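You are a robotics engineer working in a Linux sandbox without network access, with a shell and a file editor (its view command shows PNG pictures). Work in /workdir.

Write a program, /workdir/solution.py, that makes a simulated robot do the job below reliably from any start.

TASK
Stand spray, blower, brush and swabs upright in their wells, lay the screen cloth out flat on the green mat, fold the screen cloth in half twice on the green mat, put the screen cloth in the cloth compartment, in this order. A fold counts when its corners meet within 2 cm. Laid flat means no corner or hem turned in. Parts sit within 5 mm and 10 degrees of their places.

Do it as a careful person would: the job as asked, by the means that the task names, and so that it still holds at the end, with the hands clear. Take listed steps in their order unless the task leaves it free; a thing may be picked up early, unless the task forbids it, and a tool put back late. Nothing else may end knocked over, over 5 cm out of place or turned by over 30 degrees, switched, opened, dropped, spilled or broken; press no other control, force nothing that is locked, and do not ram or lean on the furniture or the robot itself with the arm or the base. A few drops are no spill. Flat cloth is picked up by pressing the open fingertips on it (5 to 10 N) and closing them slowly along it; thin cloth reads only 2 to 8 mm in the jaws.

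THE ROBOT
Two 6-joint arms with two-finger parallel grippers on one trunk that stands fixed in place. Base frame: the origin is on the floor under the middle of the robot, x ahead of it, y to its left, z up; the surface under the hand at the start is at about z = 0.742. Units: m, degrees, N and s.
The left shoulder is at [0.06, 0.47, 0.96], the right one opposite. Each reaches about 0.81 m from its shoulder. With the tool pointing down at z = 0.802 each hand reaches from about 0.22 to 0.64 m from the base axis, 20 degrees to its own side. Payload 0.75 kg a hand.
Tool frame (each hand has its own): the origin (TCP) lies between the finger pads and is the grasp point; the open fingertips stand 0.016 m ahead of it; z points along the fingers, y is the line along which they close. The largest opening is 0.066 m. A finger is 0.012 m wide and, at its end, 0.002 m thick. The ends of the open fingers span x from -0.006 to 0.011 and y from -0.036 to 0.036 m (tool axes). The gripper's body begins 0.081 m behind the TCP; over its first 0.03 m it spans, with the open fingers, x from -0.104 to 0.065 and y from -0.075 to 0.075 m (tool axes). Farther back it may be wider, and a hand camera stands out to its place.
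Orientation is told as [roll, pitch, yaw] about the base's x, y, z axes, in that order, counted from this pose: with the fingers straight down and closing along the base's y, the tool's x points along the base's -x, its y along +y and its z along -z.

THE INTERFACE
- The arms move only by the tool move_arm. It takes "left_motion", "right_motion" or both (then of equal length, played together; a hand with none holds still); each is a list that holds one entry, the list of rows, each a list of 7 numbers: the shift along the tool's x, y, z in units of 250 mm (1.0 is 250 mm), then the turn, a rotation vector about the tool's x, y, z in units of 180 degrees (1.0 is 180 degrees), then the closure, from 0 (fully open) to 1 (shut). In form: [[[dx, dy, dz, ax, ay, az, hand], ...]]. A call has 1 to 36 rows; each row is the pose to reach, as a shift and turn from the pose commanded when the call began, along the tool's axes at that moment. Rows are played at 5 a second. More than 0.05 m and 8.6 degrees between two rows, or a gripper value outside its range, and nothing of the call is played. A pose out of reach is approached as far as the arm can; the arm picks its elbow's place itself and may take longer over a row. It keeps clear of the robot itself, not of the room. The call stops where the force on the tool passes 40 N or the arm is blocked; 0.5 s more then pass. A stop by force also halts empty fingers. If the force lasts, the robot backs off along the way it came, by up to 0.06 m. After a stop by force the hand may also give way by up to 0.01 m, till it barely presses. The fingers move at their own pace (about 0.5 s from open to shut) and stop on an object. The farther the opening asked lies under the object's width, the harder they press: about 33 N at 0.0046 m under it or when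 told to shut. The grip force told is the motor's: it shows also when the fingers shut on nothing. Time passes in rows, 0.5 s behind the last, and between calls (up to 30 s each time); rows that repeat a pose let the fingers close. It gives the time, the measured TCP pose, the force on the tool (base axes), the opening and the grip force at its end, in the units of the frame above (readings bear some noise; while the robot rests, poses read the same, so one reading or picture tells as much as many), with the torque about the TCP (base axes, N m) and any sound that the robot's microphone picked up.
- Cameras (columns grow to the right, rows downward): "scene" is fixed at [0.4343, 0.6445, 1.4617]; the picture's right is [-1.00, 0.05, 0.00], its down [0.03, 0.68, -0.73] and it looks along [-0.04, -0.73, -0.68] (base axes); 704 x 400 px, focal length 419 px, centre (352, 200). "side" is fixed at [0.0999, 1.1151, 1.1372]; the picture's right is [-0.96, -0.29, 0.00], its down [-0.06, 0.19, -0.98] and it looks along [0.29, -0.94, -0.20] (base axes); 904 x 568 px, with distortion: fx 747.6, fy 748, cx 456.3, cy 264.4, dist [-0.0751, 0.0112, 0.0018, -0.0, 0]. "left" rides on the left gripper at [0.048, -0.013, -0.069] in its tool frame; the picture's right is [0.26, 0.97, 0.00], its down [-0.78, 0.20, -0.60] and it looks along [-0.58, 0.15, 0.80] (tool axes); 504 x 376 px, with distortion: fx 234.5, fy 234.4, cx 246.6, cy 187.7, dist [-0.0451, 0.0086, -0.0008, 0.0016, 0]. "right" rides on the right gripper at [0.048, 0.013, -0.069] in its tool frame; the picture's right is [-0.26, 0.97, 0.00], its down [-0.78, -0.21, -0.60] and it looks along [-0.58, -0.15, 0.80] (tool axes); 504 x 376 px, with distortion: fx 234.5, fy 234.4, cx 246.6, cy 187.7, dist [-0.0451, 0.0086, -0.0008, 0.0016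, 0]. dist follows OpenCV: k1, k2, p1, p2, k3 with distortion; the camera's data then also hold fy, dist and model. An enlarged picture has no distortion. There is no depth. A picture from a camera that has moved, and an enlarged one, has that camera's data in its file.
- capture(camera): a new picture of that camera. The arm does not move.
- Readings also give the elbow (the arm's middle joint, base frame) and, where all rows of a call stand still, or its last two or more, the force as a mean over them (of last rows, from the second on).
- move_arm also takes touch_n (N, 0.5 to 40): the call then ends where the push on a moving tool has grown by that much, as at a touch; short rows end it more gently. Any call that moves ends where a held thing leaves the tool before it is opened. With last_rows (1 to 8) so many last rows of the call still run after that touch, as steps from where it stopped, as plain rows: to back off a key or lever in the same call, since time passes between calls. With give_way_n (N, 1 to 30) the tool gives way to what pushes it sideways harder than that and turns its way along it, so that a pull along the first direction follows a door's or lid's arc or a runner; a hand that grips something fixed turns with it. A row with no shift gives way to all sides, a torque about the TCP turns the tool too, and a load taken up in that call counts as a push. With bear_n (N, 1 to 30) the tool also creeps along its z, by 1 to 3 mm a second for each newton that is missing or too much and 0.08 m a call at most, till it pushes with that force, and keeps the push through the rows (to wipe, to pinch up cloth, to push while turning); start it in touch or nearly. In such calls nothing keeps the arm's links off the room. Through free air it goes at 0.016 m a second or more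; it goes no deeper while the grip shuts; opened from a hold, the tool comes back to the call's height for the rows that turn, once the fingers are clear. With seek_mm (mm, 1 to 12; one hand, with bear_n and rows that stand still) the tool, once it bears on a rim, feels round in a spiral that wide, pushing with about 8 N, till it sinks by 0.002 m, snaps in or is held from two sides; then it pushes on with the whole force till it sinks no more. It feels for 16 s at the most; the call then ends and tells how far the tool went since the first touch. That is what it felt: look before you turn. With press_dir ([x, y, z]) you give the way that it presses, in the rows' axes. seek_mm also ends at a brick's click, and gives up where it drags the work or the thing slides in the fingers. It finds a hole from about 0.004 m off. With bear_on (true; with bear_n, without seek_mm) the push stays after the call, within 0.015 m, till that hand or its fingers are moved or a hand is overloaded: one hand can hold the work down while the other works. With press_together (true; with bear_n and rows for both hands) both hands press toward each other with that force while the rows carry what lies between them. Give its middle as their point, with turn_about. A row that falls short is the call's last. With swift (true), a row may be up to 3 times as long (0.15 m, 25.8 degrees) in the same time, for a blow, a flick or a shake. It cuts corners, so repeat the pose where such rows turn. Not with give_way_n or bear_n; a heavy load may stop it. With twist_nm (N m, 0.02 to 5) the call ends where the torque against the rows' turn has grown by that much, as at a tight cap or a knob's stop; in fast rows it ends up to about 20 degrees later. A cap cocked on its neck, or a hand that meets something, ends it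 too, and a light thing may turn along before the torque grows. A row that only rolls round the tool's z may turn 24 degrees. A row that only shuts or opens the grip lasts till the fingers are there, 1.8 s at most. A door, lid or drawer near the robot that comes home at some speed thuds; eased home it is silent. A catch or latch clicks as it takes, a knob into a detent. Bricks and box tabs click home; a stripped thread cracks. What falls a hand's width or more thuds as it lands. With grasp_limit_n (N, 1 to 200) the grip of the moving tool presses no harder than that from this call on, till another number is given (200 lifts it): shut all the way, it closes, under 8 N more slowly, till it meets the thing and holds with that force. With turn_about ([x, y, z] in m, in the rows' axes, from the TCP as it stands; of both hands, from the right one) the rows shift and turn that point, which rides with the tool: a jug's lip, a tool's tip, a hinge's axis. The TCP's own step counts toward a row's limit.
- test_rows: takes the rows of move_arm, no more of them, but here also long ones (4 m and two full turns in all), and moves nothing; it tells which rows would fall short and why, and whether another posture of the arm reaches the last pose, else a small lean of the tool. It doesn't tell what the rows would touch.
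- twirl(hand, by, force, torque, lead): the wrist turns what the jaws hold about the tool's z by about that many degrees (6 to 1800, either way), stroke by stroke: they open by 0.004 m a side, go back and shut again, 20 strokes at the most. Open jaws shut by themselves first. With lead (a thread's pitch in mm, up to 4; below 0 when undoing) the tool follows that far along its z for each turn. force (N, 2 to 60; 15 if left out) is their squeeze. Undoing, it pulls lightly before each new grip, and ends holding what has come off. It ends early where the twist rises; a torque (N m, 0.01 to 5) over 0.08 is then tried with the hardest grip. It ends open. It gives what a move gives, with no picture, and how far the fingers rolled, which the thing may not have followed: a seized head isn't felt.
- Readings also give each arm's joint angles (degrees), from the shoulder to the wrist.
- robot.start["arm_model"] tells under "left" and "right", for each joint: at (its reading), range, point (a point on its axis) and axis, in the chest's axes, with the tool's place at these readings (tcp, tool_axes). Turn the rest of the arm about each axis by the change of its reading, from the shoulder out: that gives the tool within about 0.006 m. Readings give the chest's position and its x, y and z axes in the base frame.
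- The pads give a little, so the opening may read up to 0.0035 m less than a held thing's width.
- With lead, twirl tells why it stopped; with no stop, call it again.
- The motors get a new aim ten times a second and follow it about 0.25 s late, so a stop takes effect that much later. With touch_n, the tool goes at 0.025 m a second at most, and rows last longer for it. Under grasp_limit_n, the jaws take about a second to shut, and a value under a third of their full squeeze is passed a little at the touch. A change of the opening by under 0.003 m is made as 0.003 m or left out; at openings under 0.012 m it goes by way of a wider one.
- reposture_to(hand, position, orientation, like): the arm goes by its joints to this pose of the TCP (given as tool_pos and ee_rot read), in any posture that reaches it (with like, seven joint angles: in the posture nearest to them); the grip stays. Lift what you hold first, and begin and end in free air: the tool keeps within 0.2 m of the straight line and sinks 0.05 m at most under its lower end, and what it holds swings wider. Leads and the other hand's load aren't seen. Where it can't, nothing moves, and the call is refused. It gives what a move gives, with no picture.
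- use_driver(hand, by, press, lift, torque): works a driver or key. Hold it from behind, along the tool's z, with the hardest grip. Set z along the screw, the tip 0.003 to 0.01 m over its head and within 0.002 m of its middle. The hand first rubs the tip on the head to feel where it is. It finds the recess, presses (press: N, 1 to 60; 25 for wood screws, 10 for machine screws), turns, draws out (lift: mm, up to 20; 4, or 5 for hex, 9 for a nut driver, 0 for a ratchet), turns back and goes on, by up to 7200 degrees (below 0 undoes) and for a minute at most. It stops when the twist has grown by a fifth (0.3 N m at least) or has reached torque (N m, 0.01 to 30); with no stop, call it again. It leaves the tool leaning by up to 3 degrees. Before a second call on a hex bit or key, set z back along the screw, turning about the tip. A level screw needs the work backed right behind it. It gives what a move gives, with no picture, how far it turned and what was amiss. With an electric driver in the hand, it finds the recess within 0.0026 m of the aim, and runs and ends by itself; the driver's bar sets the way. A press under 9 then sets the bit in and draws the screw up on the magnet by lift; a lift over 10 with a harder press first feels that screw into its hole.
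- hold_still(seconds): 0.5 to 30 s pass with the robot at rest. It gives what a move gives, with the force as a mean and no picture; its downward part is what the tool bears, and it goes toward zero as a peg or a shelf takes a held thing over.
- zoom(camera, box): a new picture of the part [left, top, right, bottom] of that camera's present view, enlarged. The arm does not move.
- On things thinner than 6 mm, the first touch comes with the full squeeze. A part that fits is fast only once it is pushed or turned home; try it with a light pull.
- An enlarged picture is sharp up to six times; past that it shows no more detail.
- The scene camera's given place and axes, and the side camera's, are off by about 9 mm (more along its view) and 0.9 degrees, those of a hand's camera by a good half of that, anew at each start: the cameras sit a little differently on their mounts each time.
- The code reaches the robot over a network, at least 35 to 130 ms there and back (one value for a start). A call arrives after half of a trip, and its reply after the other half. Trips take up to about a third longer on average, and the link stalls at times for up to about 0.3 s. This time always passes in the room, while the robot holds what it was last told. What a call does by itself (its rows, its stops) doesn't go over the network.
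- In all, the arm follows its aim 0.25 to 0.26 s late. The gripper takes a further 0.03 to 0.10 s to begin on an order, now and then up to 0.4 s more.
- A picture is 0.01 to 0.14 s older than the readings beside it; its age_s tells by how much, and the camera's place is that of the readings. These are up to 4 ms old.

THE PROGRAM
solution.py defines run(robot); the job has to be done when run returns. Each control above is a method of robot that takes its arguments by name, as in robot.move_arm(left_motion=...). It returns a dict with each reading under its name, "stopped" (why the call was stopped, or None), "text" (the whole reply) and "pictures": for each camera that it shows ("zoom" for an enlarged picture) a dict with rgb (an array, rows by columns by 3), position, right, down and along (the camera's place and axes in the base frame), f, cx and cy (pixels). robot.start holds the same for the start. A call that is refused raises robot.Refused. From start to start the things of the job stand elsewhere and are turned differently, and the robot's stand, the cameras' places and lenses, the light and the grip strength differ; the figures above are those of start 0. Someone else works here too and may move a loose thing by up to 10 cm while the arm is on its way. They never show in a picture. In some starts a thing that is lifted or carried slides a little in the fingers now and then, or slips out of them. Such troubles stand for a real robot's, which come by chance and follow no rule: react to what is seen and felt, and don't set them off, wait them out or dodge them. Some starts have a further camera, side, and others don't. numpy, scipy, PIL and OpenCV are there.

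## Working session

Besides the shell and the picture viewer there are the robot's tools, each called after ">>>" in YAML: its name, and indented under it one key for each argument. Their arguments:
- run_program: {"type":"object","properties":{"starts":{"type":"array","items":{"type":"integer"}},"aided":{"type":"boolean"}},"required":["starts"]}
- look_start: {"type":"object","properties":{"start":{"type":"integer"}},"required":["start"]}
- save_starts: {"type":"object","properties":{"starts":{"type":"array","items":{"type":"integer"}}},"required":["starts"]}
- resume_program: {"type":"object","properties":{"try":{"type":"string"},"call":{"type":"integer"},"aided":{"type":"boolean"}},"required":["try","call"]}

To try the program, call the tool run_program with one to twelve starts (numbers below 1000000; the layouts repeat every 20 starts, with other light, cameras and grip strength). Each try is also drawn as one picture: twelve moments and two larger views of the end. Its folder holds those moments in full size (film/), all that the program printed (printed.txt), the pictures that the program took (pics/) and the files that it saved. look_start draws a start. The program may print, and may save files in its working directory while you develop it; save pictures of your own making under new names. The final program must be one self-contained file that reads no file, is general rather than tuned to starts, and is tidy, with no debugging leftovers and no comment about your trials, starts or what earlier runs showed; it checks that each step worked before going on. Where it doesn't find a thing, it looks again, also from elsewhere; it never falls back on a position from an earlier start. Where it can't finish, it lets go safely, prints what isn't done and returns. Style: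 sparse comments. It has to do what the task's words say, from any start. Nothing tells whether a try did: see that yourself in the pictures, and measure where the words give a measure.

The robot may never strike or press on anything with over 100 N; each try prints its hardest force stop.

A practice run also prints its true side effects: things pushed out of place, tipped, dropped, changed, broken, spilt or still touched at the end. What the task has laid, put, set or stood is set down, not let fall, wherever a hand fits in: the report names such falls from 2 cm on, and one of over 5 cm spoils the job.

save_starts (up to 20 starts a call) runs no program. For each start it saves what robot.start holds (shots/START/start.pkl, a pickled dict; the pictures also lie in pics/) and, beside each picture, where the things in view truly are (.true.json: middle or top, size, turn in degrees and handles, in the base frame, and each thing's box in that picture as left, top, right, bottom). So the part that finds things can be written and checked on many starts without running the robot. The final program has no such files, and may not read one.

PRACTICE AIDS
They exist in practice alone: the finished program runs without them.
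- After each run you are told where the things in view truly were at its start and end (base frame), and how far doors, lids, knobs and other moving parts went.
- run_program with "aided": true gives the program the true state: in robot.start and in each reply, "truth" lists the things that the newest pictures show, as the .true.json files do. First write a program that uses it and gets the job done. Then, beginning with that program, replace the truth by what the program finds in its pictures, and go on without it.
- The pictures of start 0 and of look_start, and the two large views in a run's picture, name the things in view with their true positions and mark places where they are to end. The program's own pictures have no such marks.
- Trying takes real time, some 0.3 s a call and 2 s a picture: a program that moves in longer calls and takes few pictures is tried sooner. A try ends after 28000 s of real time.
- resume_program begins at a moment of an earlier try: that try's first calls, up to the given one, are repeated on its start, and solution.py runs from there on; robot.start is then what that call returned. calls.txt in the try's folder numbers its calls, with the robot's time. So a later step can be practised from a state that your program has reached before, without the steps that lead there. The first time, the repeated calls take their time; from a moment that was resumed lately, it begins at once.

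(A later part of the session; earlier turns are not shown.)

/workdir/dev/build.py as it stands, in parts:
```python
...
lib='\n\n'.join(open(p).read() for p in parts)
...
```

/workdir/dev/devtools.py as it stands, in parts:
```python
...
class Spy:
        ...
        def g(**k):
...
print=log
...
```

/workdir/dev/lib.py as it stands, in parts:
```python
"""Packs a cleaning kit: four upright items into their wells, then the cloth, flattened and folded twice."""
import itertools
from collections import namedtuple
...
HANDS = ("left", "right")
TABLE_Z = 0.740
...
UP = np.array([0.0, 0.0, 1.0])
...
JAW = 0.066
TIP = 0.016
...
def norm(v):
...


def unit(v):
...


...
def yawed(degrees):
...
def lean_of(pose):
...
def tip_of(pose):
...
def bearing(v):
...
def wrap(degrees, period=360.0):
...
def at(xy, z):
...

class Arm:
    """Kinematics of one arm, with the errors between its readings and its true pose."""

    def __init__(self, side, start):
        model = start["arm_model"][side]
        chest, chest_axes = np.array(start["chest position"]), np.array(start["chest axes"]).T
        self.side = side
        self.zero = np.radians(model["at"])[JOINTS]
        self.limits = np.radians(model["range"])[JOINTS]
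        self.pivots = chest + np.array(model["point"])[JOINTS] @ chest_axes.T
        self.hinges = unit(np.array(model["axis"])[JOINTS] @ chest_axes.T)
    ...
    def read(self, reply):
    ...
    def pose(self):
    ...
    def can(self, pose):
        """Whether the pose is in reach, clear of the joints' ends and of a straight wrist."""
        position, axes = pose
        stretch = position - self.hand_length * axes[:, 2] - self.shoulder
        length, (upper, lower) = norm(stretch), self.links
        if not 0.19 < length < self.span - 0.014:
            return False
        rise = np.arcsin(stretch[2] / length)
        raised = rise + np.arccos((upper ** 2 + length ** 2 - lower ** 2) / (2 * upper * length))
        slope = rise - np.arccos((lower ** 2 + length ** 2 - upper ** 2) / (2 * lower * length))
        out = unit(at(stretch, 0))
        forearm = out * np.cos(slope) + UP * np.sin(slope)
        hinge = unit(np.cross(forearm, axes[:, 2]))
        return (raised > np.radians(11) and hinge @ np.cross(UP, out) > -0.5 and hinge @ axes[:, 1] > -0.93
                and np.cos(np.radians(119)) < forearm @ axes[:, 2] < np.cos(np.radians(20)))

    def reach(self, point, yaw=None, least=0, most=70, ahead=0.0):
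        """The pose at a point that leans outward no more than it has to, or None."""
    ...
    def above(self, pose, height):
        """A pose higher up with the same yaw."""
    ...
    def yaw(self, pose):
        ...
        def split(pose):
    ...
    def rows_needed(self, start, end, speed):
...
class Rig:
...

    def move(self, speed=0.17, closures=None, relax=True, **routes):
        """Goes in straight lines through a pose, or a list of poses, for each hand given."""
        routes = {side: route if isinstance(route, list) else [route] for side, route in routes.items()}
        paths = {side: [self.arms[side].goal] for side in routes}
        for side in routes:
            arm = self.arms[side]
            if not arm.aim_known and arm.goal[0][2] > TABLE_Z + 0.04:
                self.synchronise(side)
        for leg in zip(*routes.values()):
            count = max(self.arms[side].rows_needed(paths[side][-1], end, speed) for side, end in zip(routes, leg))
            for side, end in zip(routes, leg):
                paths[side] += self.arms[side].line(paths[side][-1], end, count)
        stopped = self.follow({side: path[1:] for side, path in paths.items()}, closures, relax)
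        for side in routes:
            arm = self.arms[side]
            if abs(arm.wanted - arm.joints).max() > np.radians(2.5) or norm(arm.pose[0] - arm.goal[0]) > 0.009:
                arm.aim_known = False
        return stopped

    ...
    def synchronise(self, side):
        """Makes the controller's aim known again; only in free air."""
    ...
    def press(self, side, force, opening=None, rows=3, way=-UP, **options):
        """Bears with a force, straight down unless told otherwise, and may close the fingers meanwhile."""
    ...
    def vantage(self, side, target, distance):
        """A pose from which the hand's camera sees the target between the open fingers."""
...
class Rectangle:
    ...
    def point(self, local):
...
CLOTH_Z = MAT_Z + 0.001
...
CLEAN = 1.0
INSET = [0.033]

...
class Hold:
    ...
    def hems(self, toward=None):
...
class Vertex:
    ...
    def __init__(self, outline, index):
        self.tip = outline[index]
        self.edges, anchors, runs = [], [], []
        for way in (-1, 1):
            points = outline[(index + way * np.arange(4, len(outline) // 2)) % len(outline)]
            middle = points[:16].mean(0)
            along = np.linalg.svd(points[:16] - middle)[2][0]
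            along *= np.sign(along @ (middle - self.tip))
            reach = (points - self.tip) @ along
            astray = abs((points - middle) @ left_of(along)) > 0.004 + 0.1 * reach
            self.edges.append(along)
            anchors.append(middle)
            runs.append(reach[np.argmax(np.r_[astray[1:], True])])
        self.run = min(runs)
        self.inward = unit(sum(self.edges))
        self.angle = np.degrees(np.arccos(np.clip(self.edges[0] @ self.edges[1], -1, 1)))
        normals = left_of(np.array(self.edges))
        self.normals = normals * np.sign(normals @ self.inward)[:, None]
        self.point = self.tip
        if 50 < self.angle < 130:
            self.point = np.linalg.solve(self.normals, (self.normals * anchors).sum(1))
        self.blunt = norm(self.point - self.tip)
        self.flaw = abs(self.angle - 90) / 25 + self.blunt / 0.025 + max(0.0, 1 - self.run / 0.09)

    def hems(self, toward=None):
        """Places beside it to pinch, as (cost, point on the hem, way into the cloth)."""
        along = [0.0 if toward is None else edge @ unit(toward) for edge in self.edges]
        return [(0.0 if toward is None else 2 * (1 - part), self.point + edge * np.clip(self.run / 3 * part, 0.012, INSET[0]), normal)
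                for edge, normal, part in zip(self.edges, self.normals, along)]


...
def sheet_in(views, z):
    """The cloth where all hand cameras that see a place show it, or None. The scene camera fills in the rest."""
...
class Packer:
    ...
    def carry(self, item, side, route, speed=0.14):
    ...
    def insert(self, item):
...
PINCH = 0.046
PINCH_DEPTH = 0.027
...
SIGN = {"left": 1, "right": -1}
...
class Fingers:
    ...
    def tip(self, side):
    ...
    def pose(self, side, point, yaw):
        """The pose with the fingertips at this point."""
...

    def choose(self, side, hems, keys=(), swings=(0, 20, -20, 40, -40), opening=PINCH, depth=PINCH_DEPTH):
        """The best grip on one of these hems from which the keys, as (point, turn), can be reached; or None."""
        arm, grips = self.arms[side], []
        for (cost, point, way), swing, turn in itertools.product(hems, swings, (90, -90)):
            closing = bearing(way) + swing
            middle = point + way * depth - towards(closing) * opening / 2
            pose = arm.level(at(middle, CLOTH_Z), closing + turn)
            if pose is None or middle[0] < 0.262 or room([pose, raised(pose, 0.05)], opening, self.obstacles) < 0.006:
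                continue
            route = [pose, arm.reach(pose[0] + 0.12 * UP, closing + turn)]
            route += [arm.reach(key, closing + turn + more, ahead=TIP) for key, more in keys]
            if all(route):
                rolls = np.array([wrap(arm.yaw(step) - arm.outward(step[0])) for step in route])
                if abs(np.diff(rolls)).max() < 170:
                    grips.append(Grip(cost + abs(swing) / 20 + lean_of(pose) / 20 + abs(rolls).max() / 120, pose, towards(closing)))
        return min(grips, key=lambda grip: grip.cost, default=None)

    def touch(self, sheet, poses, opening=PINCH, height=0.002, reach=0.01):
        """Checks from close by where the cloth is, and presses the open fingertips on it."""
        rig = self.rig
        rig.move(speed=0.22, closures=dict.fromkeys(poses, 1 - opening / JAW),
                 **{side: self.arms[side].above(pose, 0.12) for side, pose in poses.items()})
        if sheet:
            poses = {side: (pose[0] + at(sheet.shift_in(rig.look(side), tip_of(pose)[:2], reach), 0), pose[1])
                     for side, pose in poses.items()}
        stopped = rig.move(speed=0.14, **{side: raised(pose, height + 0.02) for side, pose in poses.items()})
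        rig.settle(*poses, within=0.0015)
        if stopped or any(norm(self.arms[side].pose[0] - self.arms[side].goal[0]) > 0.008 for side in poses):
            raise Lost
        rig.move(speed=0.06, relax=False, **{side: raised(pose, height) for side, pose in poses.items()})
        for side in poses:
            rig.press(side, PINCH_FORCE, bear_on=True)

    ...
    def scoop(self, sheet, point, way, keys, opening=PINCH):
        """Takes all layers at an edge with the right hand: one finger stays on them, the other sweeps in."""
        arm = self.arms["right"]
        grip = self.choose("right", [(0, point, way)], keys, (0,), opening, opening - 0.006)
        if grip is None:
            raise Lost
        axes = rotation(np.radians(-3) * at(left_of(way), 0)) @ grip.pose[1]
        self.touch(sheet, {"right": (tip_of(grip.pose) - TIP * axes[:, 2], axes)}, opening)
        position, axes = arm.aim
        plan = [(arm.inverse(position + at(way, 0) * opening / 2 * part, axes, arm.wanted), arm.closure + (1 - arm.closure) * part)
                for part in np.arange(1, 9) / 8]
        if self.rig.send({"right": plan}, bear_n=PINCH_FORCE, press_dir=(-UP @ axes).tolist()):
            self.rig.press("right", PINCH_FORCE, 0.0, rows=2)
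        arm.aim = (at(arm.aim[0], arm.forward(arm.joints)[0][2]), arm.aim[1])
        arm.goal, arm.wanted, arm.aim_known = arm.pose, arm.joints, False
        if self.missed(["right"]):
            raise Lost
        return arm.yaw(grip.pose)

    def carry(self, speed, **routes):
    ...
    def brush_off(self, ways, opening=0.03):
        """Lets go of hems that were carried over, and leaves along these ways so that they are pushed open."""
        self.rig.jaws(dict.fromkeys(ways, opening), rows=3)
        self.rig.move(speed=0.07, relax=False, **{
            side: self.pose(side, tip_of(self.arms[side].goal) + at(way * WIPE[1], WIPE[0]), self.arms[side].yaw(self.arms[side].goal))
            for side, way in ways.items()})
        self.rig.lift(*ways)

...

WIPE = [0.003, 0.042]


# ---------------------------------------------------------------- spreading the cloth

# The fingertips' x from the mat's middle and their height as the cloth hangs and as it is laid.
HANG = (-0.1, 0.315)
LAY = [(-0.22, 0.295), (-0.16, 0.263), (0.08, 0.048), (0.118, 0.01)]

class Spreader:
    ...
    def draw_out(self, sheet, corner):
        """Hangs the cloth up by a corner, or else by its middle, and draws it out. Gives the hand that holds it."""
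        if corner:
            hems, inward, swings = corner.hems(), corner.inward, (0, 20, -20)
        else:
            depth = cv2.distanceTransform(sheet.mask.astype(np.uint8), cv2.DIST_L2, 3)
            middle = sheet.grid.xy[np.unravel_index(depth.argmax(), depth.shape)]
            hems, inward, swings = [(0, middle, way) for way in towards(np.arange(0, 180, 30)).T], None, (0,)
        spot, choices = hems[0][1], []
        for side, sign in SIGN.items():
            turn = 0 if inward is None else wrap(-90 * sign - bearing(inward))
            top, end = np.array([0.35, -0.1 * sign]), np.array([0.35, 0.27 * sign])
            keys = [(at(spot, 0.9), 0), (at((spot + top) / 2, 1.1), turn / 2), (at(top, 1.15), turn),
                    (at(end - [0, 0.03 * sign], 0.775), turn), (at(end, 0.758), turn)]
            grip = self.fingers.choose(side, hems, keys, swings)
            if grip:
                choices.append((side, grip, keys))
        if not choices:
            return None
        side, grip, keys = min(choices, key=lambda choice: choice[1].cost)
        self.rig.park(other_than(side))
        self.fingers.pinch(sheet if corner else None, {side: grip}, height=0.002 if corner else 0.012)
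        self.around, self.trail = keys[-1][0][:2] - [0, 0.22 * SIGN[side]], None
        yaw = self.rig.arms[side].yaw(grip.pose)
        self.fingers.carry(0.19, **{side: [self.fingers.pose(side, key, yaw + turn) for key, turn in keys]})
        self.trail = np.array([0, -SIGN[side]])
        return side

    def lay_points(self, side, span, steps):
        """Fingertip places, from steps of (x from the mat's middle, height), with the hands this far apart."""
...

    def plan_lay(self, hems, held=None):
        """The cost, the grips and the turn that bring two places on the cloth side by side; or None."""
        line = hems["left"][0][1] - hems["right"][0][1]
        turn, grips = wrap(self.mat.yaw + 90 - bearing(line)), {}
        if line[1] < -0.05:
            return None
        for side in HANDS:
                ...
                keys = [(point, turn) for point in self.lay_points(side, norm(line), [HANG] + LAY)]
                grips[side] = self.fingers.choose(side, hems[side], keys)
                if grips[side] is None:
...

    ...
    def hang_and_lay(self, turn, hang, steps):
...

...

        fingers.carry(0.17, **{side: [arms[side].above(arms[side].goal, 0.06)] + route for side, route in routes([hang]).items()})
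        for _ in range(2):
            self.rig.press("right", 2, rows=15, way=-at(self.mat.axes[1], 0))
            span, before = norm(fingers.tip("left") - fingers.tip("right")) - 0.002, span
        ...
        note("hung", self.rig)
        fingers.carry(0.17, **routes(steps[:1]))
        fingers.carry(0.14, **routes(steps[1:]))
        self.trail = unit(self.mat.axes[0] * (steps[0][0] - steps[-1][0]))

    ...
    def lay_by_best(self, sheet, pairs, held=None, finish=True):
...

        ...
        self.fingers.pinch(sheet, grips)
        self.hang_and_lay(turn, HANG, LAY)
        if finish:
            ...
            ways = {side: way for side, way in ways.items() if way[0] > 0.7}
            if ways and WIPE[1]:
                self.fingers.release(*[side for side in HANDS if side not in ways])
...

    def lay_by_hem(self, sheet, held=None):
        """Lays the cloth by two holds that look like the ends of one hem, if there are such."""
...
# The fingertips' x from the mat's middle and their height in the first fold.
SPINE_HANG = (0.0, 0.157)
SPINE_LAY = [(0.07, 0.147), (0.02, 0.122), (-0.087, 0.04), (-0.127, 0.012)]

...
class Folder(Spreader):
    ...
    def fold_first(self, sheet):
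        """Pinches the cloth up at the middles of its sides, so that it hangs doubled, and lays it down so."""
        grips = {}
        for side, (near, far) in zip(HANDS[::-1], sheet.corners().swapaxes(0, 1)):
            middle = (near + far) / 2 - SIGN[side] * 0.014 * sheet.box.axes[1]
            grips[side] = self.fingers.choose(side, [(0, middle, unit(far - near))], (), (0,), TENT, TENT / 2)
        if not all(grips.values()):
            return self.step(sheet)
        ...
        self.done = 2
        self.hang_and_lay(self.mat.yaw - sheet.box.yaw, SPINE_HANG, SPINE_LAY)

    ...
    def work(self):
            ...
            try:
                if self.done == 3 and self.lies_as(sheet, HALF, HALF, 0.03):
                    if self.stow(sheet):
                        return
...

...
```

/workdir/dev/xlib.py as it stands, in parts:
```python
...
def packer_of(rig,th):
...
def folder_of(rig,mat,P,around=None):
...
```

View /workdir/tmp/g.png

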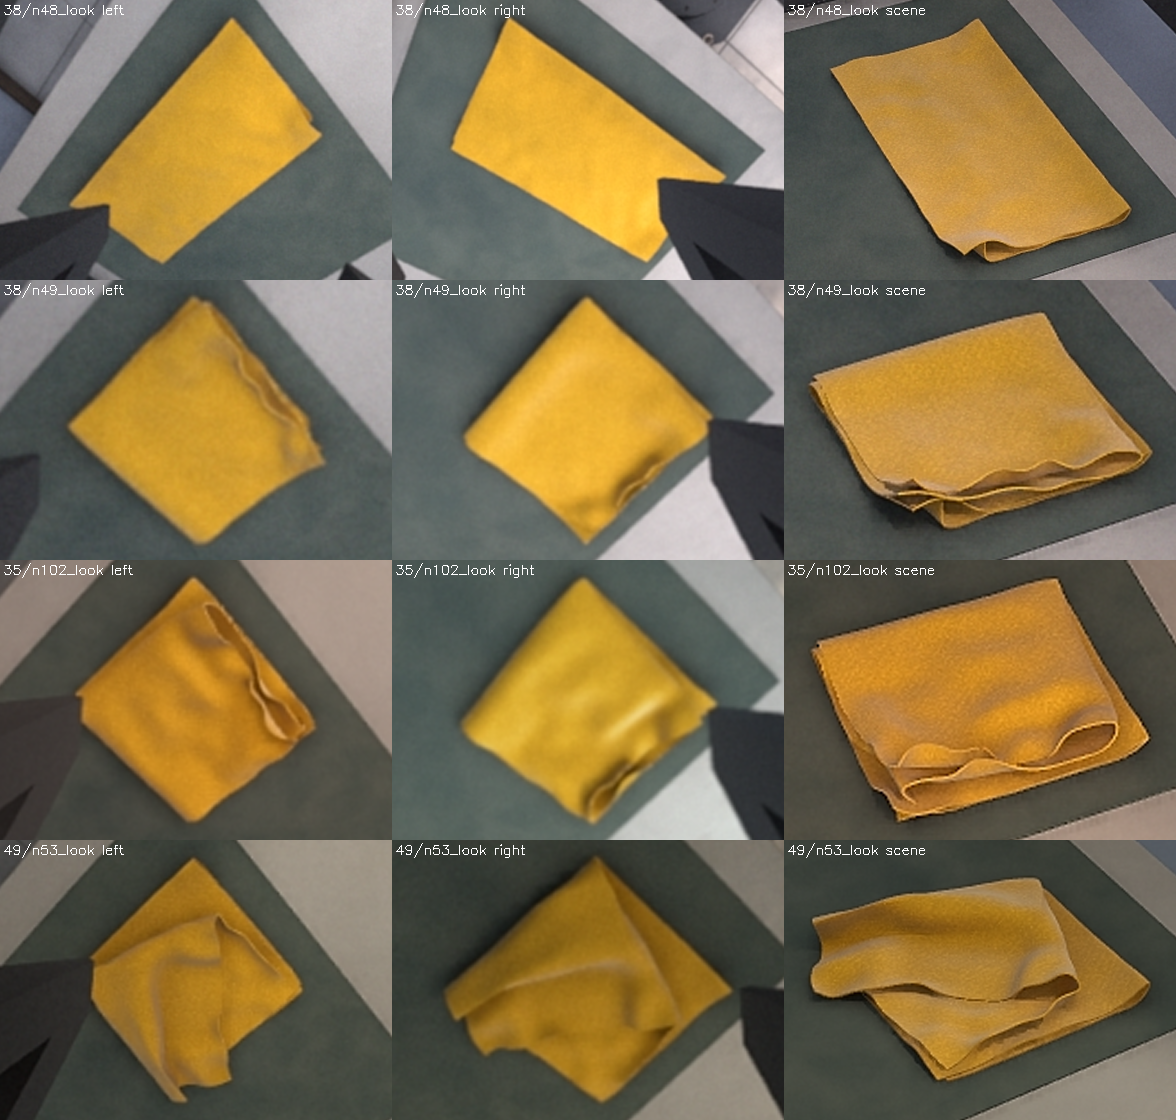

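```bash
cd /workdir && cat src/f_wells.py; grep -h "^stow" runs/060_*/log.txt
```

```text
# ---------------------------------------------------------------- putting the items into their wells

TRAVEL_Z = 0.92
HOVER = 0.09
GRIP_FORCE = 20
TABLE_END = -0.505
WELL_DEPTH = CASE_Z - FLOOR_Z
# How far aside each try at a well aims; every third also feels round for it.
TRIES = [(0, 0), (0, 0), (0, 0), (0, 0.002), (0, -0.002), (0, 0), (0.002, 0), (-0.002, 0), (0, 0)]
LOOKOUTS = [(0.56, 0.24), (0.42, 0.28), (0.46, -0.08), (0.44, -0.42), (0.66, 0.05), (0.66, -0.3)]


def hand_boxes(opening):
    """Low and high corners, in tool axes, of boxes around the body, the camera and the fingers."""
    boxes = [((-0.104, -0.075, -0.3), (0.065, 0.075, -0.081)), ((0.028, -0.04, -0.09), (0.07, 0.04, -0.05))]
    for back in np.arange(0.006, 0.1, 0.012):
        half = opening / 2 + 0.003 + 0.42 * back
        boxes.append(((-0.006 - 0.1 * back, -half, TIP - back - 0.006), (0.009 + 0.1 * back, half, TIP - back + 0.006)))
    return np.moveaxis(np.array(boxes), 1, 0)


def room(poses, opening, points):
    """The least distance that the hand keeps from these points, and its body and camera from the table."""
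    low, high = hand_boxes(opening)
    least = 0.05
    for position, axes in poses:
        local = ((points[norm(points - position) < 0.24] - position) @ axes)[:, None]
        lowest = position[2] + np.minimum(low[:2] * axes[2], high[:2] * axes[2]).sum(1).min()
        least = min(least, lowest - MAT_Z, np.maximum(low - local, local - high).max(2).min(initial=1))
    return least


def backed(pose, distance):
    return pose[0] - distance * pose[1][:, 2], pose[1]


def way_in(pose):
    """From travelling height to a pose, the last stretch along the fingers."""
    hover = backed(pose, HOVER)
    return [raised(hover, max(0.0, TRAVEL_Z - hover[0][2])), hover, backed(pose, HOVER / 2), pose]


def heap_in(views):
    """Points that are yellow in every view that shows them."""
    points = np.moveaxis(np.mgrid[0.22:0.7:0.012, -0.3:0.5:0.012, 0.75:0.83:0.012], 0, -1).reshape(-1, 3)
    shown = np.array([view.shows(points) for view in views])
    yellow = np.array([sample(yellowness(view), view.project(points), 0) > 0.5 for view in views])
    return points[(yellow | ~shown).all(0) & (yellow & shown).any(0)] - 0.012 * UP


def fixtures(mat):
    """Points on the wall, the tester box and its leaning sign, which stand fixed around the mat."""
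    wall = np.mgrid[-0.36:0.44:0.02, TABLE_END:TABLE_END:1j, 0.75:1.2:0.02].reshape(3, -1).T
    tester = np.mgrid[0.127:0.235:12j, 0.545:0.8:30j, 0.77:0.81:5j].reshape(3, -1).T
    sign = np.linspace((0.235, 0, 0.77), (0.395, 0, 1.0), 20)[:, None] + np.outer(np.arange(0.44, 0.8, 0.015), (0, 1, 0))
    return np.r_[wall, tester, sign.reshape(-1, 3)] + at(mat.centre, 0)


class Packer:
    """Brings each item to where the right hand can take it from above, and stands it in its well."""

    def __init__(self, rig, mat, items):
        self.rig, self.mat, self.items = rig, mat, items
        self.case, self.heap, self.fixed = None, np.zeros((0, 3)), fixtures(mat)
        self.held, self.refuge = None, None

    def loose(self):
        return [item for item in self.items if not item.packed]

    def obstacles(self, item):
        corners = self.case.corners(CASE_Z)
        return np.concatenate([self.heap, self.fixed, *np.linspace(corners, np.roll(corners, 1, 0), 20)] + [
            other.surface(other.foot, other.axis, 0.01) for other in self.items if other is not item and other.foot is not None])

    def go_look(self, side, spot, distance):
        rig, other = self.rig, HANDS[side == "left"]
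        spot = spot[0], max(spot[1], self.mat.centre[1] + TABLE_END + 0.12)
        rig.lift(*HANDS, height=TRAVEL_Z)
        rig.move(speed=0.22, closures={side: 0.0} if self.held is None else None,
                 **{side: rig.vantage(side, at(spot, TABLE_Z), distance), other: rig.parked(other)})
        return rig.look(side)

    def find_case(self):
        """Finds the case by its empty wells or, once they are filled, by the items. Gives the view."""
        loose, packed = self.loose(), [item for item in self.items if item.packed]
        for aside in ((0, 0), (0.08, 0.06), (-0.02, -0.1)):
            if len(loose) > 1:
                spot = self.mat.point([0.0, -0.335]) if self.case is None else self.case.point([0.04, 0])
                view = self.go_look("right", spot + aside, 0.3)
                case, rating = Case.rough(view, loose, packed).fit(view, loose, (0.005, 0.005, 0.002, 1.5), packed, outline=True)
            else:
                view = self.go_look("right", self.case.point([-0.025, 0.015]) + aside, 0.35)
                case, rating = Case.rough(view, loose, packed).fit_items(view, packed)
            log("case", case.centre, case.yaw, case.z, rating)
            if rating > LIKELY:
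                self.set_case(case)
                return view
        raise GiveUp("the kit case was not found")

    def set_case(self, case):
        self.case = case
        for item in self.items:
            if item.packed:
                item.foot = case.well(item) - WELL_DEPTH * UP

    def survey(self, item):
        """Finds this item, and on the way the other loose ones and the heap of cloth."""
        spots = LOOKOUTS if item.foot is None else [item.foot[:2]] + LOOKOUTS
        views, best = [], (0.0,)
        for spot in spots:
            views.append(self.go_look("left" if spot[1] > 0 else "right", spot, 0.42))
            pair = [views[-1], self.rig.look("scene")]
            if len(views) == 1 and (spot[1] > 0 or not len(self.heap)):
                self.heap = heap_in(pair)
            for other in self.loose():
                if other is item or other.foot is None or spot[1] > 0:
                    found = other.find(pair)
                    if other is item:
                        best = max(best, found, key=lambda place: place[0])
                    elif found[0] > (LIKELY if other.foot is None else SURE):
                        other.foot, other.axis = found[1:]
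            if best[0] > SURE and (len(views) > 1 or all(other is item or other.foot is not None for other in self.loose())):
                break
        if best[0] < LIKELY:
            raise GiveUp(f"the {item.name} was not found")
        item.foot, item.axis = best[1:]

    def grips(self, item, side):
        """Poses in which this hand could take the item, each with its cost."""
        arm, centre = self.rig.arms[side], item.foot + item.grip * item.axis
        out = arm.outward(centre)
        if item.axis[2] > 0.7:
            return [((centre, facing(out + swing, lean)), abs(swing) / 60 + abs(lean - 25) / 25)
                    for swing in range(-90, 91, 15) for lean in (0, 15, 20, 26, 33, 40, 48, 56, 64)]
        grips = []
        for lean, spin in itertools.product((32, 26, 20, 10, 0, -10, -20, -30), (180, 0)):
            axes = facing(bearing(-item.axis), lean, spin)
            short = max(0.0, TIP + (0.002 + 0.006 * abs(axes[2, 0]) - item.radius) / -axes[2, 2])
            grips.append((backed((centre, axes), short), abs(lean - 32) / 20 if lean >= 20 and spin else 4 + abs(lean) / 20))
        return grips

    def drops(self, item, side, grip):
        """Poses on the mat at which to let go: upright where the grip allows it, else lying in a handier way."""
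        arm, right = self.rig.arms[side], self.rig.arms["right"]
        foot, axis = (item.foot - grip[0]) @ grip[1], item.axis @ grip[1]
        for local in itertools.product((-0.04, -0.08, -0.12, 0.0), (0.06, 0.02, 0.1, -0.04)):
            spot = self.mat.point(local)
            out = arm.outward(spot)
            if axis[2] < -0.3 and axis[0] < 0.1:
                if all(right.can(pose) for pose in way_in((at(spot, MAT_Z + item.grip), facing(90)))):
                    for swing in (0, 25, -25):
                        axes = facing(out + swing, np.degrees(np.arctan2(-axis[0], -axis[2])))
                        yield at(spot, MAT_Z) - axes @ foot, axes
            else:
                for heading in (-30, -70, 10, 150, 110):
                    yield at(spot, grip[0][2] + MAT_Z - TABLE_Z), yawed(heading - bearing(-item.axis)) @ grip[1]

    def route(self, item, side, grip, drop, opening, obstacles):
        """The lowest way from grip to drop that clears everything, or None."""
        arm, body = self.rig.arms[side], (item.surface(item.foot, item.axis, 0.012) - grip[0]) @ grip[1]
        if not all(arm.can(pose) for pose in way_in(drop)) or room(way_in(drop), opening, obstacles) < 0.02:
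            return None
        for height in (0.015, 0.04, 0.07, 0.1, 0.145):
            route = [raised(grip, height), raised(drop, height)]
            poses = route[:1] + arm.line(*route, 14)
            points = np.array([position + body @ axes.T for position, axes in poses])
            near = obstacles[obstacles[:, 2] > points[..., 2].min() - 0.015]
            if (points[..., 2].min() > MAT_Z + 0.008 and all(arm.can(pose) for pose in poses)
                    and room(poses[1:], item.width, obstacles) > 0.012
                    and (not len(near) or cKDTree(near).query(points[1:].reshape(-1, 3))[0].min() > 0.016)):
                return route + [raised(drop, 0.012)]
        return None

    def plan(self, item):
        """The clearest way to bring the item onto the mat: its room, side, opening, grip and route; or None."""
        obstacles, choices = self.obstacles(item), []
        for side in HANDS:
            for grip, cost in self.grips(item, side):
                if all(self.rig.arms[side].can(pose) for pose in way_in(grip)):
                    for play in (0.02, 0.012):
                        opening = min(JAW, 2 * item.radius + play)
                        clear = room(way_in(grip), opening, obstacles)
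                        choices.append((cost + 2 * (play < 0.02) + 400 * max(0.0, 0.016 - clear), clear, side, opening, grip))
        for _, clear, side, opening, grip in sorted(choices, key=lambda choice: choice[0])[:60]:
            for drop in self.drops(item, side, grip):
                route = self.route(item, side, grip, drop, opening, obstacles)
                if route:
                    return clear, side, opening, grip, route
        return None

    def take(self, item, side, grip, opening):
        """Looks at the item once more from close by and grips it. Gives how far it was from where it was thought."""
        rig, arm, other = self.rig, self.rig.arms[side], HANDS[side == "left"]
        rig.lift(*HANDS, height=TRAVEL_Z)
        if norm(rig.arms[other].goal[0] - grip[0]) < 0.35:
            rig.park(other)
        if rig.move(speed=0.22, closures={side: 0.0}, **{side: way_in(grip)[:2]}):
            raise Lost
        view = rig.look(side)
        rating, foot, axis = item.on_table(item.foot, item.axis, [view], 0.006)
        note("hover", rig, item=item, place=(foot, axis), view=view, rating=rating)
        if rating < LIKELY + (0.05 if norm(foot - item.foot) > 0.004 else -0.05) or norm(foot - item.foot) > 0.02:
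            raise Lost
        turn = yawed(bearing(axis) - bearing(item.axis)) if axis[2] < 0.7 else np.eye(3)
        grip, shift = (foot + turn @ (grip[0] - item.foot), turn @ grip[1]), foot - item.foot
        item.foot, item.axis = foot, axis
        if rig.move(speed=0.07, closures={side: 1 - opening / JAW}, **{side: [backed(grip, HOVER - 0.01), grip]}):
            self.fixed = np.r_[self.fixed, tip_of(arm.pose) + np.outer((-0.5, 0.5), opening * grip[1][:, 1])]
            rig.move(**{side: backed(arm.goal, 0.04)})
            raise Lost
        rig.settle(side)
        rig.jaws({side: 0.0}, grasp_limit_n=GRIP_FORCE)
        position, axes = arm.pose
        self.held, self.refuge = ((foot - position) @ axes, axis @ axes), grip
        log("gripped", item.name, side, arm.gap, rig.reply[side + "_finger_force"], self.held)
        self.check_grip(item, side)
        return shift

    def check_grip(self, item, side):
        """Keeps track of where the held item is, and of whether it still is held."""
        position, axes = self.rig.arms[side].pose
        item.foot, item.axis = position + axes @ self.held[0], axes @ self.held[1]
        if not 0.4 * item.width < self.rig.arms[side].gap < 2 * item.radius + 0.004:
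            raise Lost

    def carry(self, item, side, route, speed=0.14):
        stopped = self.rig.move(speed=speed, **{side: route})
        self.check_grip(item, side)
        if stopped:
            raise Lost

    def see_in_hand(self, item, side):
        view = self.rig.look(side)
        position, axes = view.tool
        self.check_grip(item, side)
        freedom = np.r_[shifts([item.axis, np.cross(item.axis, axes[:, 1]), axes[:, 1]], (0.005, 0.0025, 0.001)),
                        turns([axes[:, 1], np.cross(item.axis, axes[:, 1])], (3, 0.7))]
        for width in (1, 3):
            rating, foot, axis = item.fit(item.foot, item.axis, [view], freedom * width, 0.06)
            note("held", self.rig, item=item, place=(foot, axis), view=view, rating=rating)
            if rating > LIKELY + 0.05:
                item.foot, item.axis, self.held = foot, axis, ((foot - position) @ axes, axis @ axes)
                return view
        raise Lost

    def standing(self, foot, axes):
        """The pose, turned about like this, at which the held item stands upright on this spot."""
        axes = upright_to(axes @ self.held[1]).T @ axes
        return foot - axes @ self.held[0], axes

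    def let_go(self, item, side, play=0.016):
        rig, arm = self.rig, self.rig.arms[side]
        rig.jaws({side: min(JAW, 2 * item.radius + play)}, rows=4, grasp_limit_n=200)
        self.held = None
        rig.move(speed=0.12, **{side: way_in(arm.goal)[1::-1]})

    def set_down(self, item):
        """Puts the item back, if a hand still holds it, and opens that hand."""
        for side, arm in self.rig.arms.items():
            if arm.closure > 0.9:
                if arm.gap > 0.008:
                    height = max(arm.goal[0][2], self.refuge[0][2] + 0.05)
                    self.rig.move(speed=0.1, **{side: [(at(pose[0], height), pose[1]) for pose in (arm.goal, self.refuge)]
                                                + [raised(self.refuge, 0.025)]})
                    self.rig.press(side, 3, rows=15)
                self.let_go(item, side)

    def bring(self, item, side, opening, grip, route):
        rig = self.rig
        shift = self.take(item, side, grip, opening)
        self.carry(item, side, [(route[0][0] + shift, route[0][1])] + route[1:])
        drop = self.refuge = raised(route[-1], -0.012)
        self.see_in_hand(item, side)
        if item.axis[2] > 0.7:
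            drop = self.standing(at(item.foot, MAT_Z), drop[1])
        self.carry(item, side, [raised(drop, 0.012), raised(drop, 0.004)], 0.06)
        rig.settle(side)
        rig.press(side, 3, rows=6)
        self.check_grip(item, side)
        note("stood", rig, item=item)
        self.let_go(item, side)

    def aim(self, item):
        """With the item in hand beside its well, gives where the well is."""
        others = [other for other in self.items if other.packed] + [item]
        for _ in range(3):
            axes = facing(90 + self.case.yaw)
            beside = at(self.case.point(item.well + [-0.045, 0.012]), self.case.z + 0.016)
            self.carry(item, "right", self.standing(beside, axes))
            view = self.see_in_hand(item, "right")
            case, rating = self.case.fit(view, self.loose(), (0.003, 0.003, 0.001, 0.5), others)
            close, match = case.fit(view, [item], (0.001, 0.001, 0.0001, 0.01), others)
            note("well", self.rig, item=item, case=close, view=view, rating=(rating, match))
            if min(rating, match) > LIKELY and item.foot[2] > case.z + 0.004:
                self.set_case(case)
                return close.well(item)
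            if min(rating, match) <= LIKELY:
                self.find_case()
                self.cross_case(item)
        raise Lost

    def cross_case(self, item):
        over = at(self.case.point([0.0, item.well[1] + 0.012]), self.case.z + 0.018)
        self.carry(item, "right", [self.standing(at(item.foot, max(item.foot[2], over[2])), self.rig.arms["right"].goal[1]),
                                   self.standing(over, facing(90 + self.case.yaw))])

    def push_in(self, item, well, **options):
        """Presses the item down and gives how deep it then is in the well."""
        self.rig.press("right", 4, rows=8, **options)
        self.check_grip(item, "right")
        note("in", self.rig, item=item, well=well)
        return well[2] - item.foot[2]

    def insert(self, item):
        rig, arm = self.rig, self.rig.arms["right"]
        self.carry(item, "right", raised(arm.goal, 0.02), 0.08)
        self.see_in_hand(item, "right")
        self.cross_case(item)
        for attempt, aside in enumerate(TRIES):
            well, axes = self.aim(item) + at(aside, 0), facing(90 + self.case.yaw)
            self.carry(item, "right", self.standing(well + 0.017 * UP, axes), 0.08)
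            rig.home_in("right", [self.standing(well + height * UP, axes) for height in (0.013, 0.01, 0.007, 0.004, -0.005)])
            depth = self.push_in(item, well)
            if depth < 0.004 and attempt % 3 == 2:
                depth = self.push_in(item, well, seek_mm=4)
            if 0.004 < depth < WELL_DEPTH - 0.005:
                depth = self.push_in(item, well)
            if depth > 0.008:
                return self.let_go(item, "right", 0.012)
            self.carry(item, "right", raised(arm.goal, depth + 0.016), 0.06)
        raise Lost

    def seated(self, item, view):
        """Whether the item is seen to stand in its well."""
        home = self.case.well(item) - WELL_DEPTH * UP
        rating, item.foot, item.axis = item.fit(home, UP, [view], np.r_[shifts(np.eye(3), (0.0015, 0.0015, 0.005)),
                                                                      turns(np.eye(3)[:2], (2, 2))], 0.06)
        note("seated", self.rig, item=item, place=(item.foot, item.axis), view=view, rating=rating, well=home)
        return rating > LIKELY - 0.1 and self.in_well(item)

    def in_well(self, item):
        return abs(item.foot + WELL_DEPTH * UP - self.case.well(item)).max() < 0.008 and item.axis[2] > np.cos(np.radians(8))

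    def step(self, item):
        """One move that brings the item nearer to its well."""
        grip = (item.foot + item.grip * item.axis, facing(90 + self.case.yaw))
        opening = min(JAW, 2 * item.radius + 0.016)
        if (item.axis[2] > 0.96 and all(self.rig.arms["right"].can(pose) for pose in way_in(grip))
                and room(way_in(grip), opening, self.obstacles(item)) > 0.004):
            self.take(item, "right", grip, opening)
            self.insert(item)
            item.packed = self.seated(item, self.rig.look("right"))
            if not item.packed:
                raise Lost
            return
        plan = self.plan(item)
        if plan is None:
            raise Lost
        log("plan", item.name, plan[:3], plan[3][0], lean_of(plan[3]), [p[0] for p in plan[4]])
        self.bring(item, *plan[1:])

    def pack(self, item):
        known = False
        for _ in range(12):
            if not known:
                self.survey(item)
                if self.in_well(item):
                    item.packed = True
                    return
            try:
                self.step(item)
                known = True
            except Lost:
                log("LOST", item.name, traceback.format_exc().split("\n")[-6:-2])
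                known = False
                self.set_down(item)
            if item.packed:
                return
        raise GiveUp(f"the {item.name} could not be stood in its well")

    def confirm(self, view):
        """Stands those items in their wells again that are no longer seen there."""
        for item in self.items:
            item.packed = self.seated(item, view)
        for item in self.loose():
            self.pack(item)
stow [ 0.389 -0.099] 0.03867103582625533 0.0078
stow [ 0.393 -0.091] 0.03616742745455777 0.0036
stow [ 0.382 -0.09 ] 0.03233660540175781 0.0029
stow [ 0.394 -0.096] 0.03737674350175373 0.0086
stow [ 0.391 -0.087] 0.03443887222702814 0.0042
```

```bash
cd /workdir && cp -r src bak/src_1430 && python3 - <<'E'
import re
def sub(f,a,b,n=1):
    s=open(f).read(); assert s.count(a)>=1,(f,a); open(f,'w').write(s.replace(a,b) if n==0 else s.replace(a,b,n))
B='src/b_arms.py'
sub(B,'''

class Arm:''','''
# Balls that fit closely around a hand: x, y, z in its tool frame, and the radius.
HAND_HULL = np.array([(-0.088, 0, -0.115, 0.033), (-0.05, 0, -0.125, 0.035), (0.05, 0, -0.08, 0.03), (0, 0, -0.125, 0.055),
                      (0, -0.05, -0.1, 0.035), (0, 0.05, -0.1, 0.035), (0, 0, -0.17, 0.045), (0, 0, -0.2, 0.045),
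                      (0, -0.03, -0.05, 0.025), (0, 0.03, -0.05, 0.025), (0, 0, -0.005, 0.035)])


class Arm:''')
sub(B,'''        length, (upper, lower) = norm(stretch), self.links
        if not 0.19 < length < self.span - 0.014:
            return False
        rise = np.arcsin(stretch[2] / length)
        raised = rise + np.arccos((upper ** 2 + length ** 2 - lower ** 2) / (2 * upper * length))
        slope = rise - np.arccos((lower ** 2 + length ** 2 - upper ** 2) / (2 * lower * length))
        out = unit(at(stretch, 0))
        forearm = out * np.cos(slope) + UP * np.sin(slope)
        hinge = unit(np.cross(forearm, axes[:, 2]))
        return (raised > np.radians(11) and hinge @ np.cross(UP, out) > -0.5 and hinge @ axes[:, 1] > -0.93
                and np.cos(np.radians(119)) < forearm @ axes[:, 2] < np.cos(np.radians(20)))
''','''        if not 0.19 < norm(stretch) < self.span - 0.014:
            return False
        upper = self.upper_arm(stretch)
        forearm = unit(stretch - upper)
        hinge = unit(np.cross(forearm, axes[:, 2]))
        return (unit(upper)[2] > np.sin(np.radians(11)) and hinge @ np.cross(UP, unit(at(stretch, 0))) > -0.5
                and hinge @ axes[:, 1] > -0.93 and np.cos(np.radians(119)) < forearm @ axes[:, 2] < np.cos(np.radians(20)))

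    def upper_arm(self, stretch):
        """From the shoulder to the elbow, when the wrist is this far from the shoulder."""
        length, (upper, lower) = norm(stretch), self.links
        angle = np.arcsin(stretch[2] / length) + np.arccos(min(1.0, (upper ** 2 + length ** 2 - lower ** 2) / (2 * upper * length)))
        return upper * (unit(at(stretch, 0)) * np.cos(angle) + UP * np.sin(angle))

    def hull(self, pose):
        """Centres and radii of balls around the hand and the forearm."""
        wrist = pose[0] - self.hand_length * pose[1][:, 2]
        forearm = np.linspace(wrist, self.shoulder + self.upper_arm(wrist - self.shoulder), 7)
        return np.r_[pose[0] + HAND_HULL[:, :3] @ pose[1].T, forearm], np.r_[HAND_HULL[:, 3], np.full(7, 0.04)]
''')
sub(B,'''        paths = {side: [self.arms[side].goal] for side in routes}
        for side in routes:
            arm = self.arms[side]
            if not arm.aim_known and arm.goal[0][2] > TABLE_Z + 0.04:
                self.synchronise(side)
        for leg in zip(*routes.values()):
            count = max(self.arms[side].rows_needed(paths[side][-1], end, speed) for side, end in zip(routes, leg))
            for side, end in zip(routes, leg):
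                paths[side] += self.arms[side].line(paths[side][-1], end, count)
        stopped''','''        paths = self.paths({side: [self.arms[side].goal] + route for side, route in routes.items()}, speed)
        gaps = self.gaps(paths)
        if gaps.min() < min(0.0, gaps[0]) - 0.004:
            log("TOO NEAR", gaps.round(3))
            return "the arms would meet"
        for side in routes:
            arm = self.arms[side]
            if not arm.aim_known and arm.goal[0][2] > TABLE_Z + 0.04:
                self.synchronise(side)
        stopped''')
sub(B,'''    def move(self, speed=0.17''','''    def paths(self, routes, speed):
        """The rows along straight lines through equally long lists of poses."""
        paths = {side: route[:1] for side, route in routes.items()}
        for leg in list(zip(*routes.values()))[1:]:
            count = max(self.arms[side].rows_needed(paths[side][-1], end, speed) for side, end in zip(routes, leg))
            for side, end in zip(routes, leg):
                paths[side] += self.arms[side].line(paths[side][-1], end, count)
        return paths

    def gaps(self, paths):
        """The room between the two arms in each row."""
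        gaps = []
        for row in zip(*paths.values()):
            (a, a_radii), (b, b_radii) = (arm.hull(dict(zip(paths, row)).get(side, arm.goal)) for side, arm in self.arms.items())
            gaps.append((norm(a[:, None] - b) - a_radii[:, None] - b_radii).min())
        return np.array(gaps)

    def move(self, speed=0.17''')

G='src/g_fingers.py'
sub(G,'''    def choose(self, side, hems, keys=(), swings=(0, 20, -20, 40, -40), opening=PINCH, depth=PINCH_DEPTH):
        """The best grip on one of these hems from which the keys, as (point, turn), can be reached; or None."""''',
'''    def grips(self, side, hems, keys=(), swings=(0, 20, -20, 40, -40), opening=PINCH, depth=PINCH_DEPTH):
        """Grips on these hems from which the keys, as (point, turn), can be reached; the best first."""''')
sub(G,'''        return min(grips, key=lambda grip: grip.cost, default=None)''','''        return sorted(grips, key=lambda grip: grip.cost)''')
sub(G,'''        rig.move(speed=0.22, closures=dict.fromkeys(poses, 1 - opening / JAW),
                 **{side: self.arms[side].above(pose, 0.12) for side, pose in poses.items()})
''','''        if rig.move(speed=0.22, closures=dict.fromkeys(poses, 1 - opening / JAW),
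                    **{side: self.arms[side].above(pose, 0.12) for side, pose in poses.items()}):
            raise Lost
''')
sub(G,'''        grip = self.choose("right", [(0, point, way)], keys, (0,), opening, opening - 0.006)
        if grip is None:''','''        grip = next(iter(self.grips("right", [(0, point, way)], keys, (0,), opening, opening - 0.006)), None)
        if grip is None:''')
sub(G,'''at(way * WIPE[1], WIPE[0])''','''at(way * 0.042, 0.003)''')
sub(G,'''

WIPE = [0.003, 0.042]
''','')
E='src/e_sheet.py'
sub(E,'INSET = [0.033]','# A pinch leaves a crease, which turns a corner up unless it is this far from it.\nINSET = 0.036')
sub(E,'''        along = [0.0 if toward is None else edge @ unit(toward) for edge in self.edges]
        return [(0.0 if toward is None else 2 * (1 - part), self.point + edge * np.clip(self.run / 3 * part, 0.012, INSET[0]), normal)
                for edge, normal, part in zip(self.edges, self.normals, along)]''',
'''        return [(0.0 if toward is None else 3 * (1 - edge @ unit(toward)), self.point + edge * np.clip(0.8 * run, 0.012, INSET), normal)
                for edge, run, normal in zip(self.edges, self.runs, self.normals)]''')
sub(E,'''        self.edges, anchors, runs = [], [], []''','''        self.edges, anchors, self.runs = [], [], []''')
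sub(E,'''            runs.append(''','''            self.runs.append(''')
sub(E,'''        self.run = min(runs)\n''','')
sub(E,'''1 - self.run / 0.09''','''1 - min(self.runs) / 0.09''')
H='src/h_spread.py'
sub(H,'''            grip = self.fingers.choose(side, hems, keys, swings)
            if grip:
                choices.append((side, grip, keys))
''','''            choices += [(side, grip, keys) for grip in self.fingers.grips(side, hems, keys, swings)]
''')
s=open(H).read()
a=s.index('    def plan_lay('); b=s.index('        for _ in range(2):\n            self.rig.press("right", 2')
s=s[:a]+'''    def lay_poses(self, side, yaw, span, steps):
        """The poses for these steps, with the yaw nearest to this one that the hand can have in them all."""
        for change in sorted(range(-180, 180, 15), key=abs):
            poses = [self.rig.arms[side].reach(point, yaw + change, ahead=TIP) for point in self.lay_points(side, span, steps)]
            if all(poses):
                return poses
        raise Lost

    def swing(self, poses, turn, steps):
        """The routes that lift both hands from these poses, take them round by the turn and on through the steps."""
        half, routes = (tip_of(poses["left"]) - tip_of(poses["right"])) / 2, {}
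        for side, arm in self.rig.arms.items():
            lifted = arm.above(poses[side], 0.06)
            rest = self.lay_poses(side, arm.yaw(lifted) + turn, 2 * norm(half), steps)
            position, axes = arm.line(lifted, rest[0], 2)[0]
            bulge = SIGN[side] * (1 - np.cos(np.radians(turn / 2))) * yawed(turn / 2) @ half
            routes[side] = [lifted, arm.reach(position + bulge, arm.yaw((position, axes))) or (position, axes)] + rest
        return routes

    def pair_up(self, options, turn, steps):
        """The best grips with which the arms stay apart, or None. A hand without options keeps its hold."""
        arms = self.rig.arms
        for pair in sorted(itertools.product(*options.values()), key=lambda pair: sum(grip.cost for grip in pair))[:10]:
            grips = dict(zip(options, pair))
            poses = {side: grips[side].pose if side in grips else arm.goal for side, arm in arms.items()}
            with contextlib.suppress(Lost):
                routes = {side: [arms[side].above(poses[side], 0.12 * (side in grips)), poses[side]] + route
                          for side, route in self.swing(poses, turn, steps).items()}
                if self.rig.gaps(self.rig.paths(routes, 0.4)).min() > 0.006:
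                    return grips
        return None

    def plan_lay(self, hems, held=None):
        """The cost, the grips and the turn that bring two places on the cloth side by side; or None."""
        line = hems["left"][0][1] - hems["right"][0][1]
        turn, options = wrap(self.mat.yaw + 90 - bearing(line)), {}
        for side in HANDS:
            if side != held:
                keys = [(point, turn) for point in self.lay_points(side, norm(line), LAY)]
                options[side] = line[1] > -0.05 and self.fingers.grips(side, hems[side], keys)
                if not options[side]:
                    return None
        grips = self.pair_up(options, turn, LAY)
        return grips and (abs(turn) / 60 + sum(grip.cost for grip in grips.values()), grips, turn)

    def hang_and_lay(self, turn, steps):
        """Hangs what both hands hold up between them at the first step, pulls it taut and carries it through the others."""
        fingers, arms = self.fingers, self.rig.arms
        self.around, self.trail = self.mat.point([-0.03, 0.03]), None
        span = norm(fingers.tip("left") - fingers.tip("right"))
        routes = self.swing({side: arm.goal for side, arm in arms.items()}, turn, steps)
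        fingers.carry(0.17, **{side: route[:3] for side, route in routes.items()})
'''+s[b:]
s=s.replace('''        fingers.carry(0.17, **routes(steps[:1]))
        fingers.carry(0.14, **routes(steps[1:]))
        self.trail = unit(self.mat.axes[0] * (steps[0][0] - steps[-1][0]))''','''        routes = {side: self.lay_poses(side, arms[side].yaw(route[-1]), span, steps[1:]) for side, route in routes.items()}
        fingers.carry(0.17, **{side: route[:1] for side, route in routes.items()})
        fingers.carry(0.14, **{side: route[1:] for side, route in routes.items()})
        self.trail = unit(self.mat.axes[0] * (steps[1][0] - steps[-1][0]))''')
s=s.replace('''HANG = (-0.1, 0.315)
LAY = [(-0.22''','''LAY = [(-0.1, 0.315), (-0.22''').replace('self.hang_and_lay(turn, HANG, LAY)','self.hang_and_lay(turn, LAY)').replace('if ways and WIPE[1]:','if ways:')
open(H,'w').write(s)
F='src/i_folds.py'
sub(F,'''SPINE_HANG = (0.0, 0.157)
SPINE_LAY = [(0.07''','''SPINE_LAY = [(0.0, 0.157), (0.07''')
sub(F,'''        grips = {}
        for side, (near''','''        options, turn = {}, self.mat.yaw - sheet.box.yaw
        for side, (near''')
sub(F,'''            grips[side] = self.fingers.choose(''','''            options[side] = self.fingers.grips(''')
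sub(F,'''        if not all(grips.values()):''','''        grips = self.pair_up(options, turn, SPINE_LAY)
        if grips is None:''')
sub(F,'self.hang_and_lay(self.mat.yaw - sheet.box.yaw, SPINE_HANG, SPINE_LAY)','self.hang_and_lay(turn, SPINE_LAY)')
sub(F,'''            try:
                if self.done == 3''','''            try:
                if self.done == 3''')
sub('src/a_geometry.py','import itertools','import contextlib\nimport itertools')
E
cat > dev/off.py <<'E'
"""offline helpers: a Folder with no robot, from a run's checkpoint and stored looks"""
import sys,pickle,time,glob
sys.path.insert(0,'/workdir/dev')
src=open('/workdir/dev/lib.py').read()+'\n'+open('/workdir/dev/xlib.py').read()
exec(src); np.set_printoptions(linewidth=200, suppress=True, precision=3)
def make(cls,d):
    o=object.__new__(cls); o.__dict__.update(d); return o
def load(run):
    D=pickle.load(open(run+'/items.ckpt','rb')); rig=make(Rig,D['rig']); rig.arms={k:make(Arm,a) for k,a in rig.arms.items()}
    th={k:make(globals()[c],d) for k,(c,d) in D['things'].items()}
    return folder_of(rig,th['mat'],packer_of(rig,th))
def sheet_of(f):
    vs,t=pickle.load(open(f,'rb')); vs=[make(View,v) for v in vs]; s=sheet_in(vs,CLOTH_Z); s.views=vs; return s,t
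E
python3 dev/build.py lib; cat > tmp/t.py <<'E'
exec(open('/workdir/dev/off.py').read())
class Stop(Exception): pass
def log(*a): pass
for f in ['060_start37/n58','060_start37/n60','060_start35/n53','060_start35/n83','060_start38/n44','060_start36/n48','060_start43/n45','060_start45/n52','060_start39/n54']:
    D=load('runs/'+f.split('/')[0]); s,t=sheet_of('runs/'+f+'_look.pkl'); D.trail=np.array([-1.,0])
    for side in HANDS: D.rig.arms[side].goal=D.rig.vantage(side,at(s.centre,CLOTH_Z),.48)
    def pinch(sheet,grips):
        A=D.rig.arms; app=D.rig.gaps(D.rig.paths({k:[A[k].goal,A[k].above(g.pose,.12),g.pose] for k,g in grips.items()},.22))
        print(f,{k:(tip_of(g.pose)[:2],round(A[k].yaw(g.pose)),round(lean_of(g.pose)),round(g.cost,1)) for k,g in grips.items()},'gap',app.min().round(3),round(time.time()-t0,1)); raise Stop
    D.fingers.pinch=pinch; t0=time.time()
    try: print(f,D.lay_by_hem(s))
    except Stop: pass
D=load('runs/060_start37'); A=D.rig.arms['left']
for my in (-.12,-.17):
  for off in (.026,.016,.006):
    print(my,off,[ (lambda p: p and round(lean_of(p)))(A.reach(np.array([.46+x,my+off+.111,.752]),-90,ahead=TIP)) for x in (.118,.16)])
E
python3 tmp/t.py
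```

```text
060_start37/n58 {'left': (array([ 0.322, -0.014]), -86, 0, np.float64(0.4)), 'right': (array([ 0.331, -0.219]), -84, 0, np.float64(1.2))} gap 0.014 3.0
060_start37/n60 {'left': (array([0.319, 0.019]), -90, 0, np.float64(0.4)), 'right': (array([ 0.332, -0.18 ]), -85, 0, np.float64(1.1))} gap 0.009 2.2
060_start35/n53 {'left': (array([0.335, 0.053]), -97, 0, np.float64(0.4)), 'right': (array([ 0.31 , -0.169]), -81, 0, np.float64(1.2))} gap 0.032 2.0
060_start35/n83 {'left': (array([0.322, 0.026]), -87, 0, np.float64(0.3)), 'right': (array([ 0.312, -0.173]), -91, 0, np.float64(1.2))} gap 0.008 3.1
060_start38/n44 {'left': (array([0.34 , 0.032]), -88, 0, np.float64(0.3)), 'right': (array([ 0.347, -0.193]), -87, 0, np.float64(1.1))} gap 0.031 1.8
060_start36/n48 {'left': (array([0.356, 0.011]), -95, 0, np.float64(0.4)), 'right': (array([ 0.347, -0.21 ]), -90, 0, np.float64(1.1))} gap 0.027 2.5
060_start43/n45 {'left': (array([0.35 , 0.014]), -87, 0, np.float64(0.3)), 'right': (array([ 0.359, -0.211]), -89, 0, np.float64(1.1))} gap 0.03 2.2
060_start45/n52 {'left': (array([0.335, 0.034]), -97, 0, np.float64(0.4)), 'right': (array([ 0.331, -0.163]), -72, 0, np.float64(2.0))} gap 0.009 3.7
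060_start39/n54 {'left': (array([0.596, 0.033]), -17, 34, np.float64(3.0)), 'right': (array([0.366, 0.034]), -94, 0, np.float64(4.1))} gap -0.004 2.7
-0.12 0.026 [28, 40]
-0.12 0.016 [30, 44]
-0.12 0.006 [32, None]
-0.17 0.026 [42, None]
-0.17 0.016 [46, None]
-0.17 0.006 [None, None]
```

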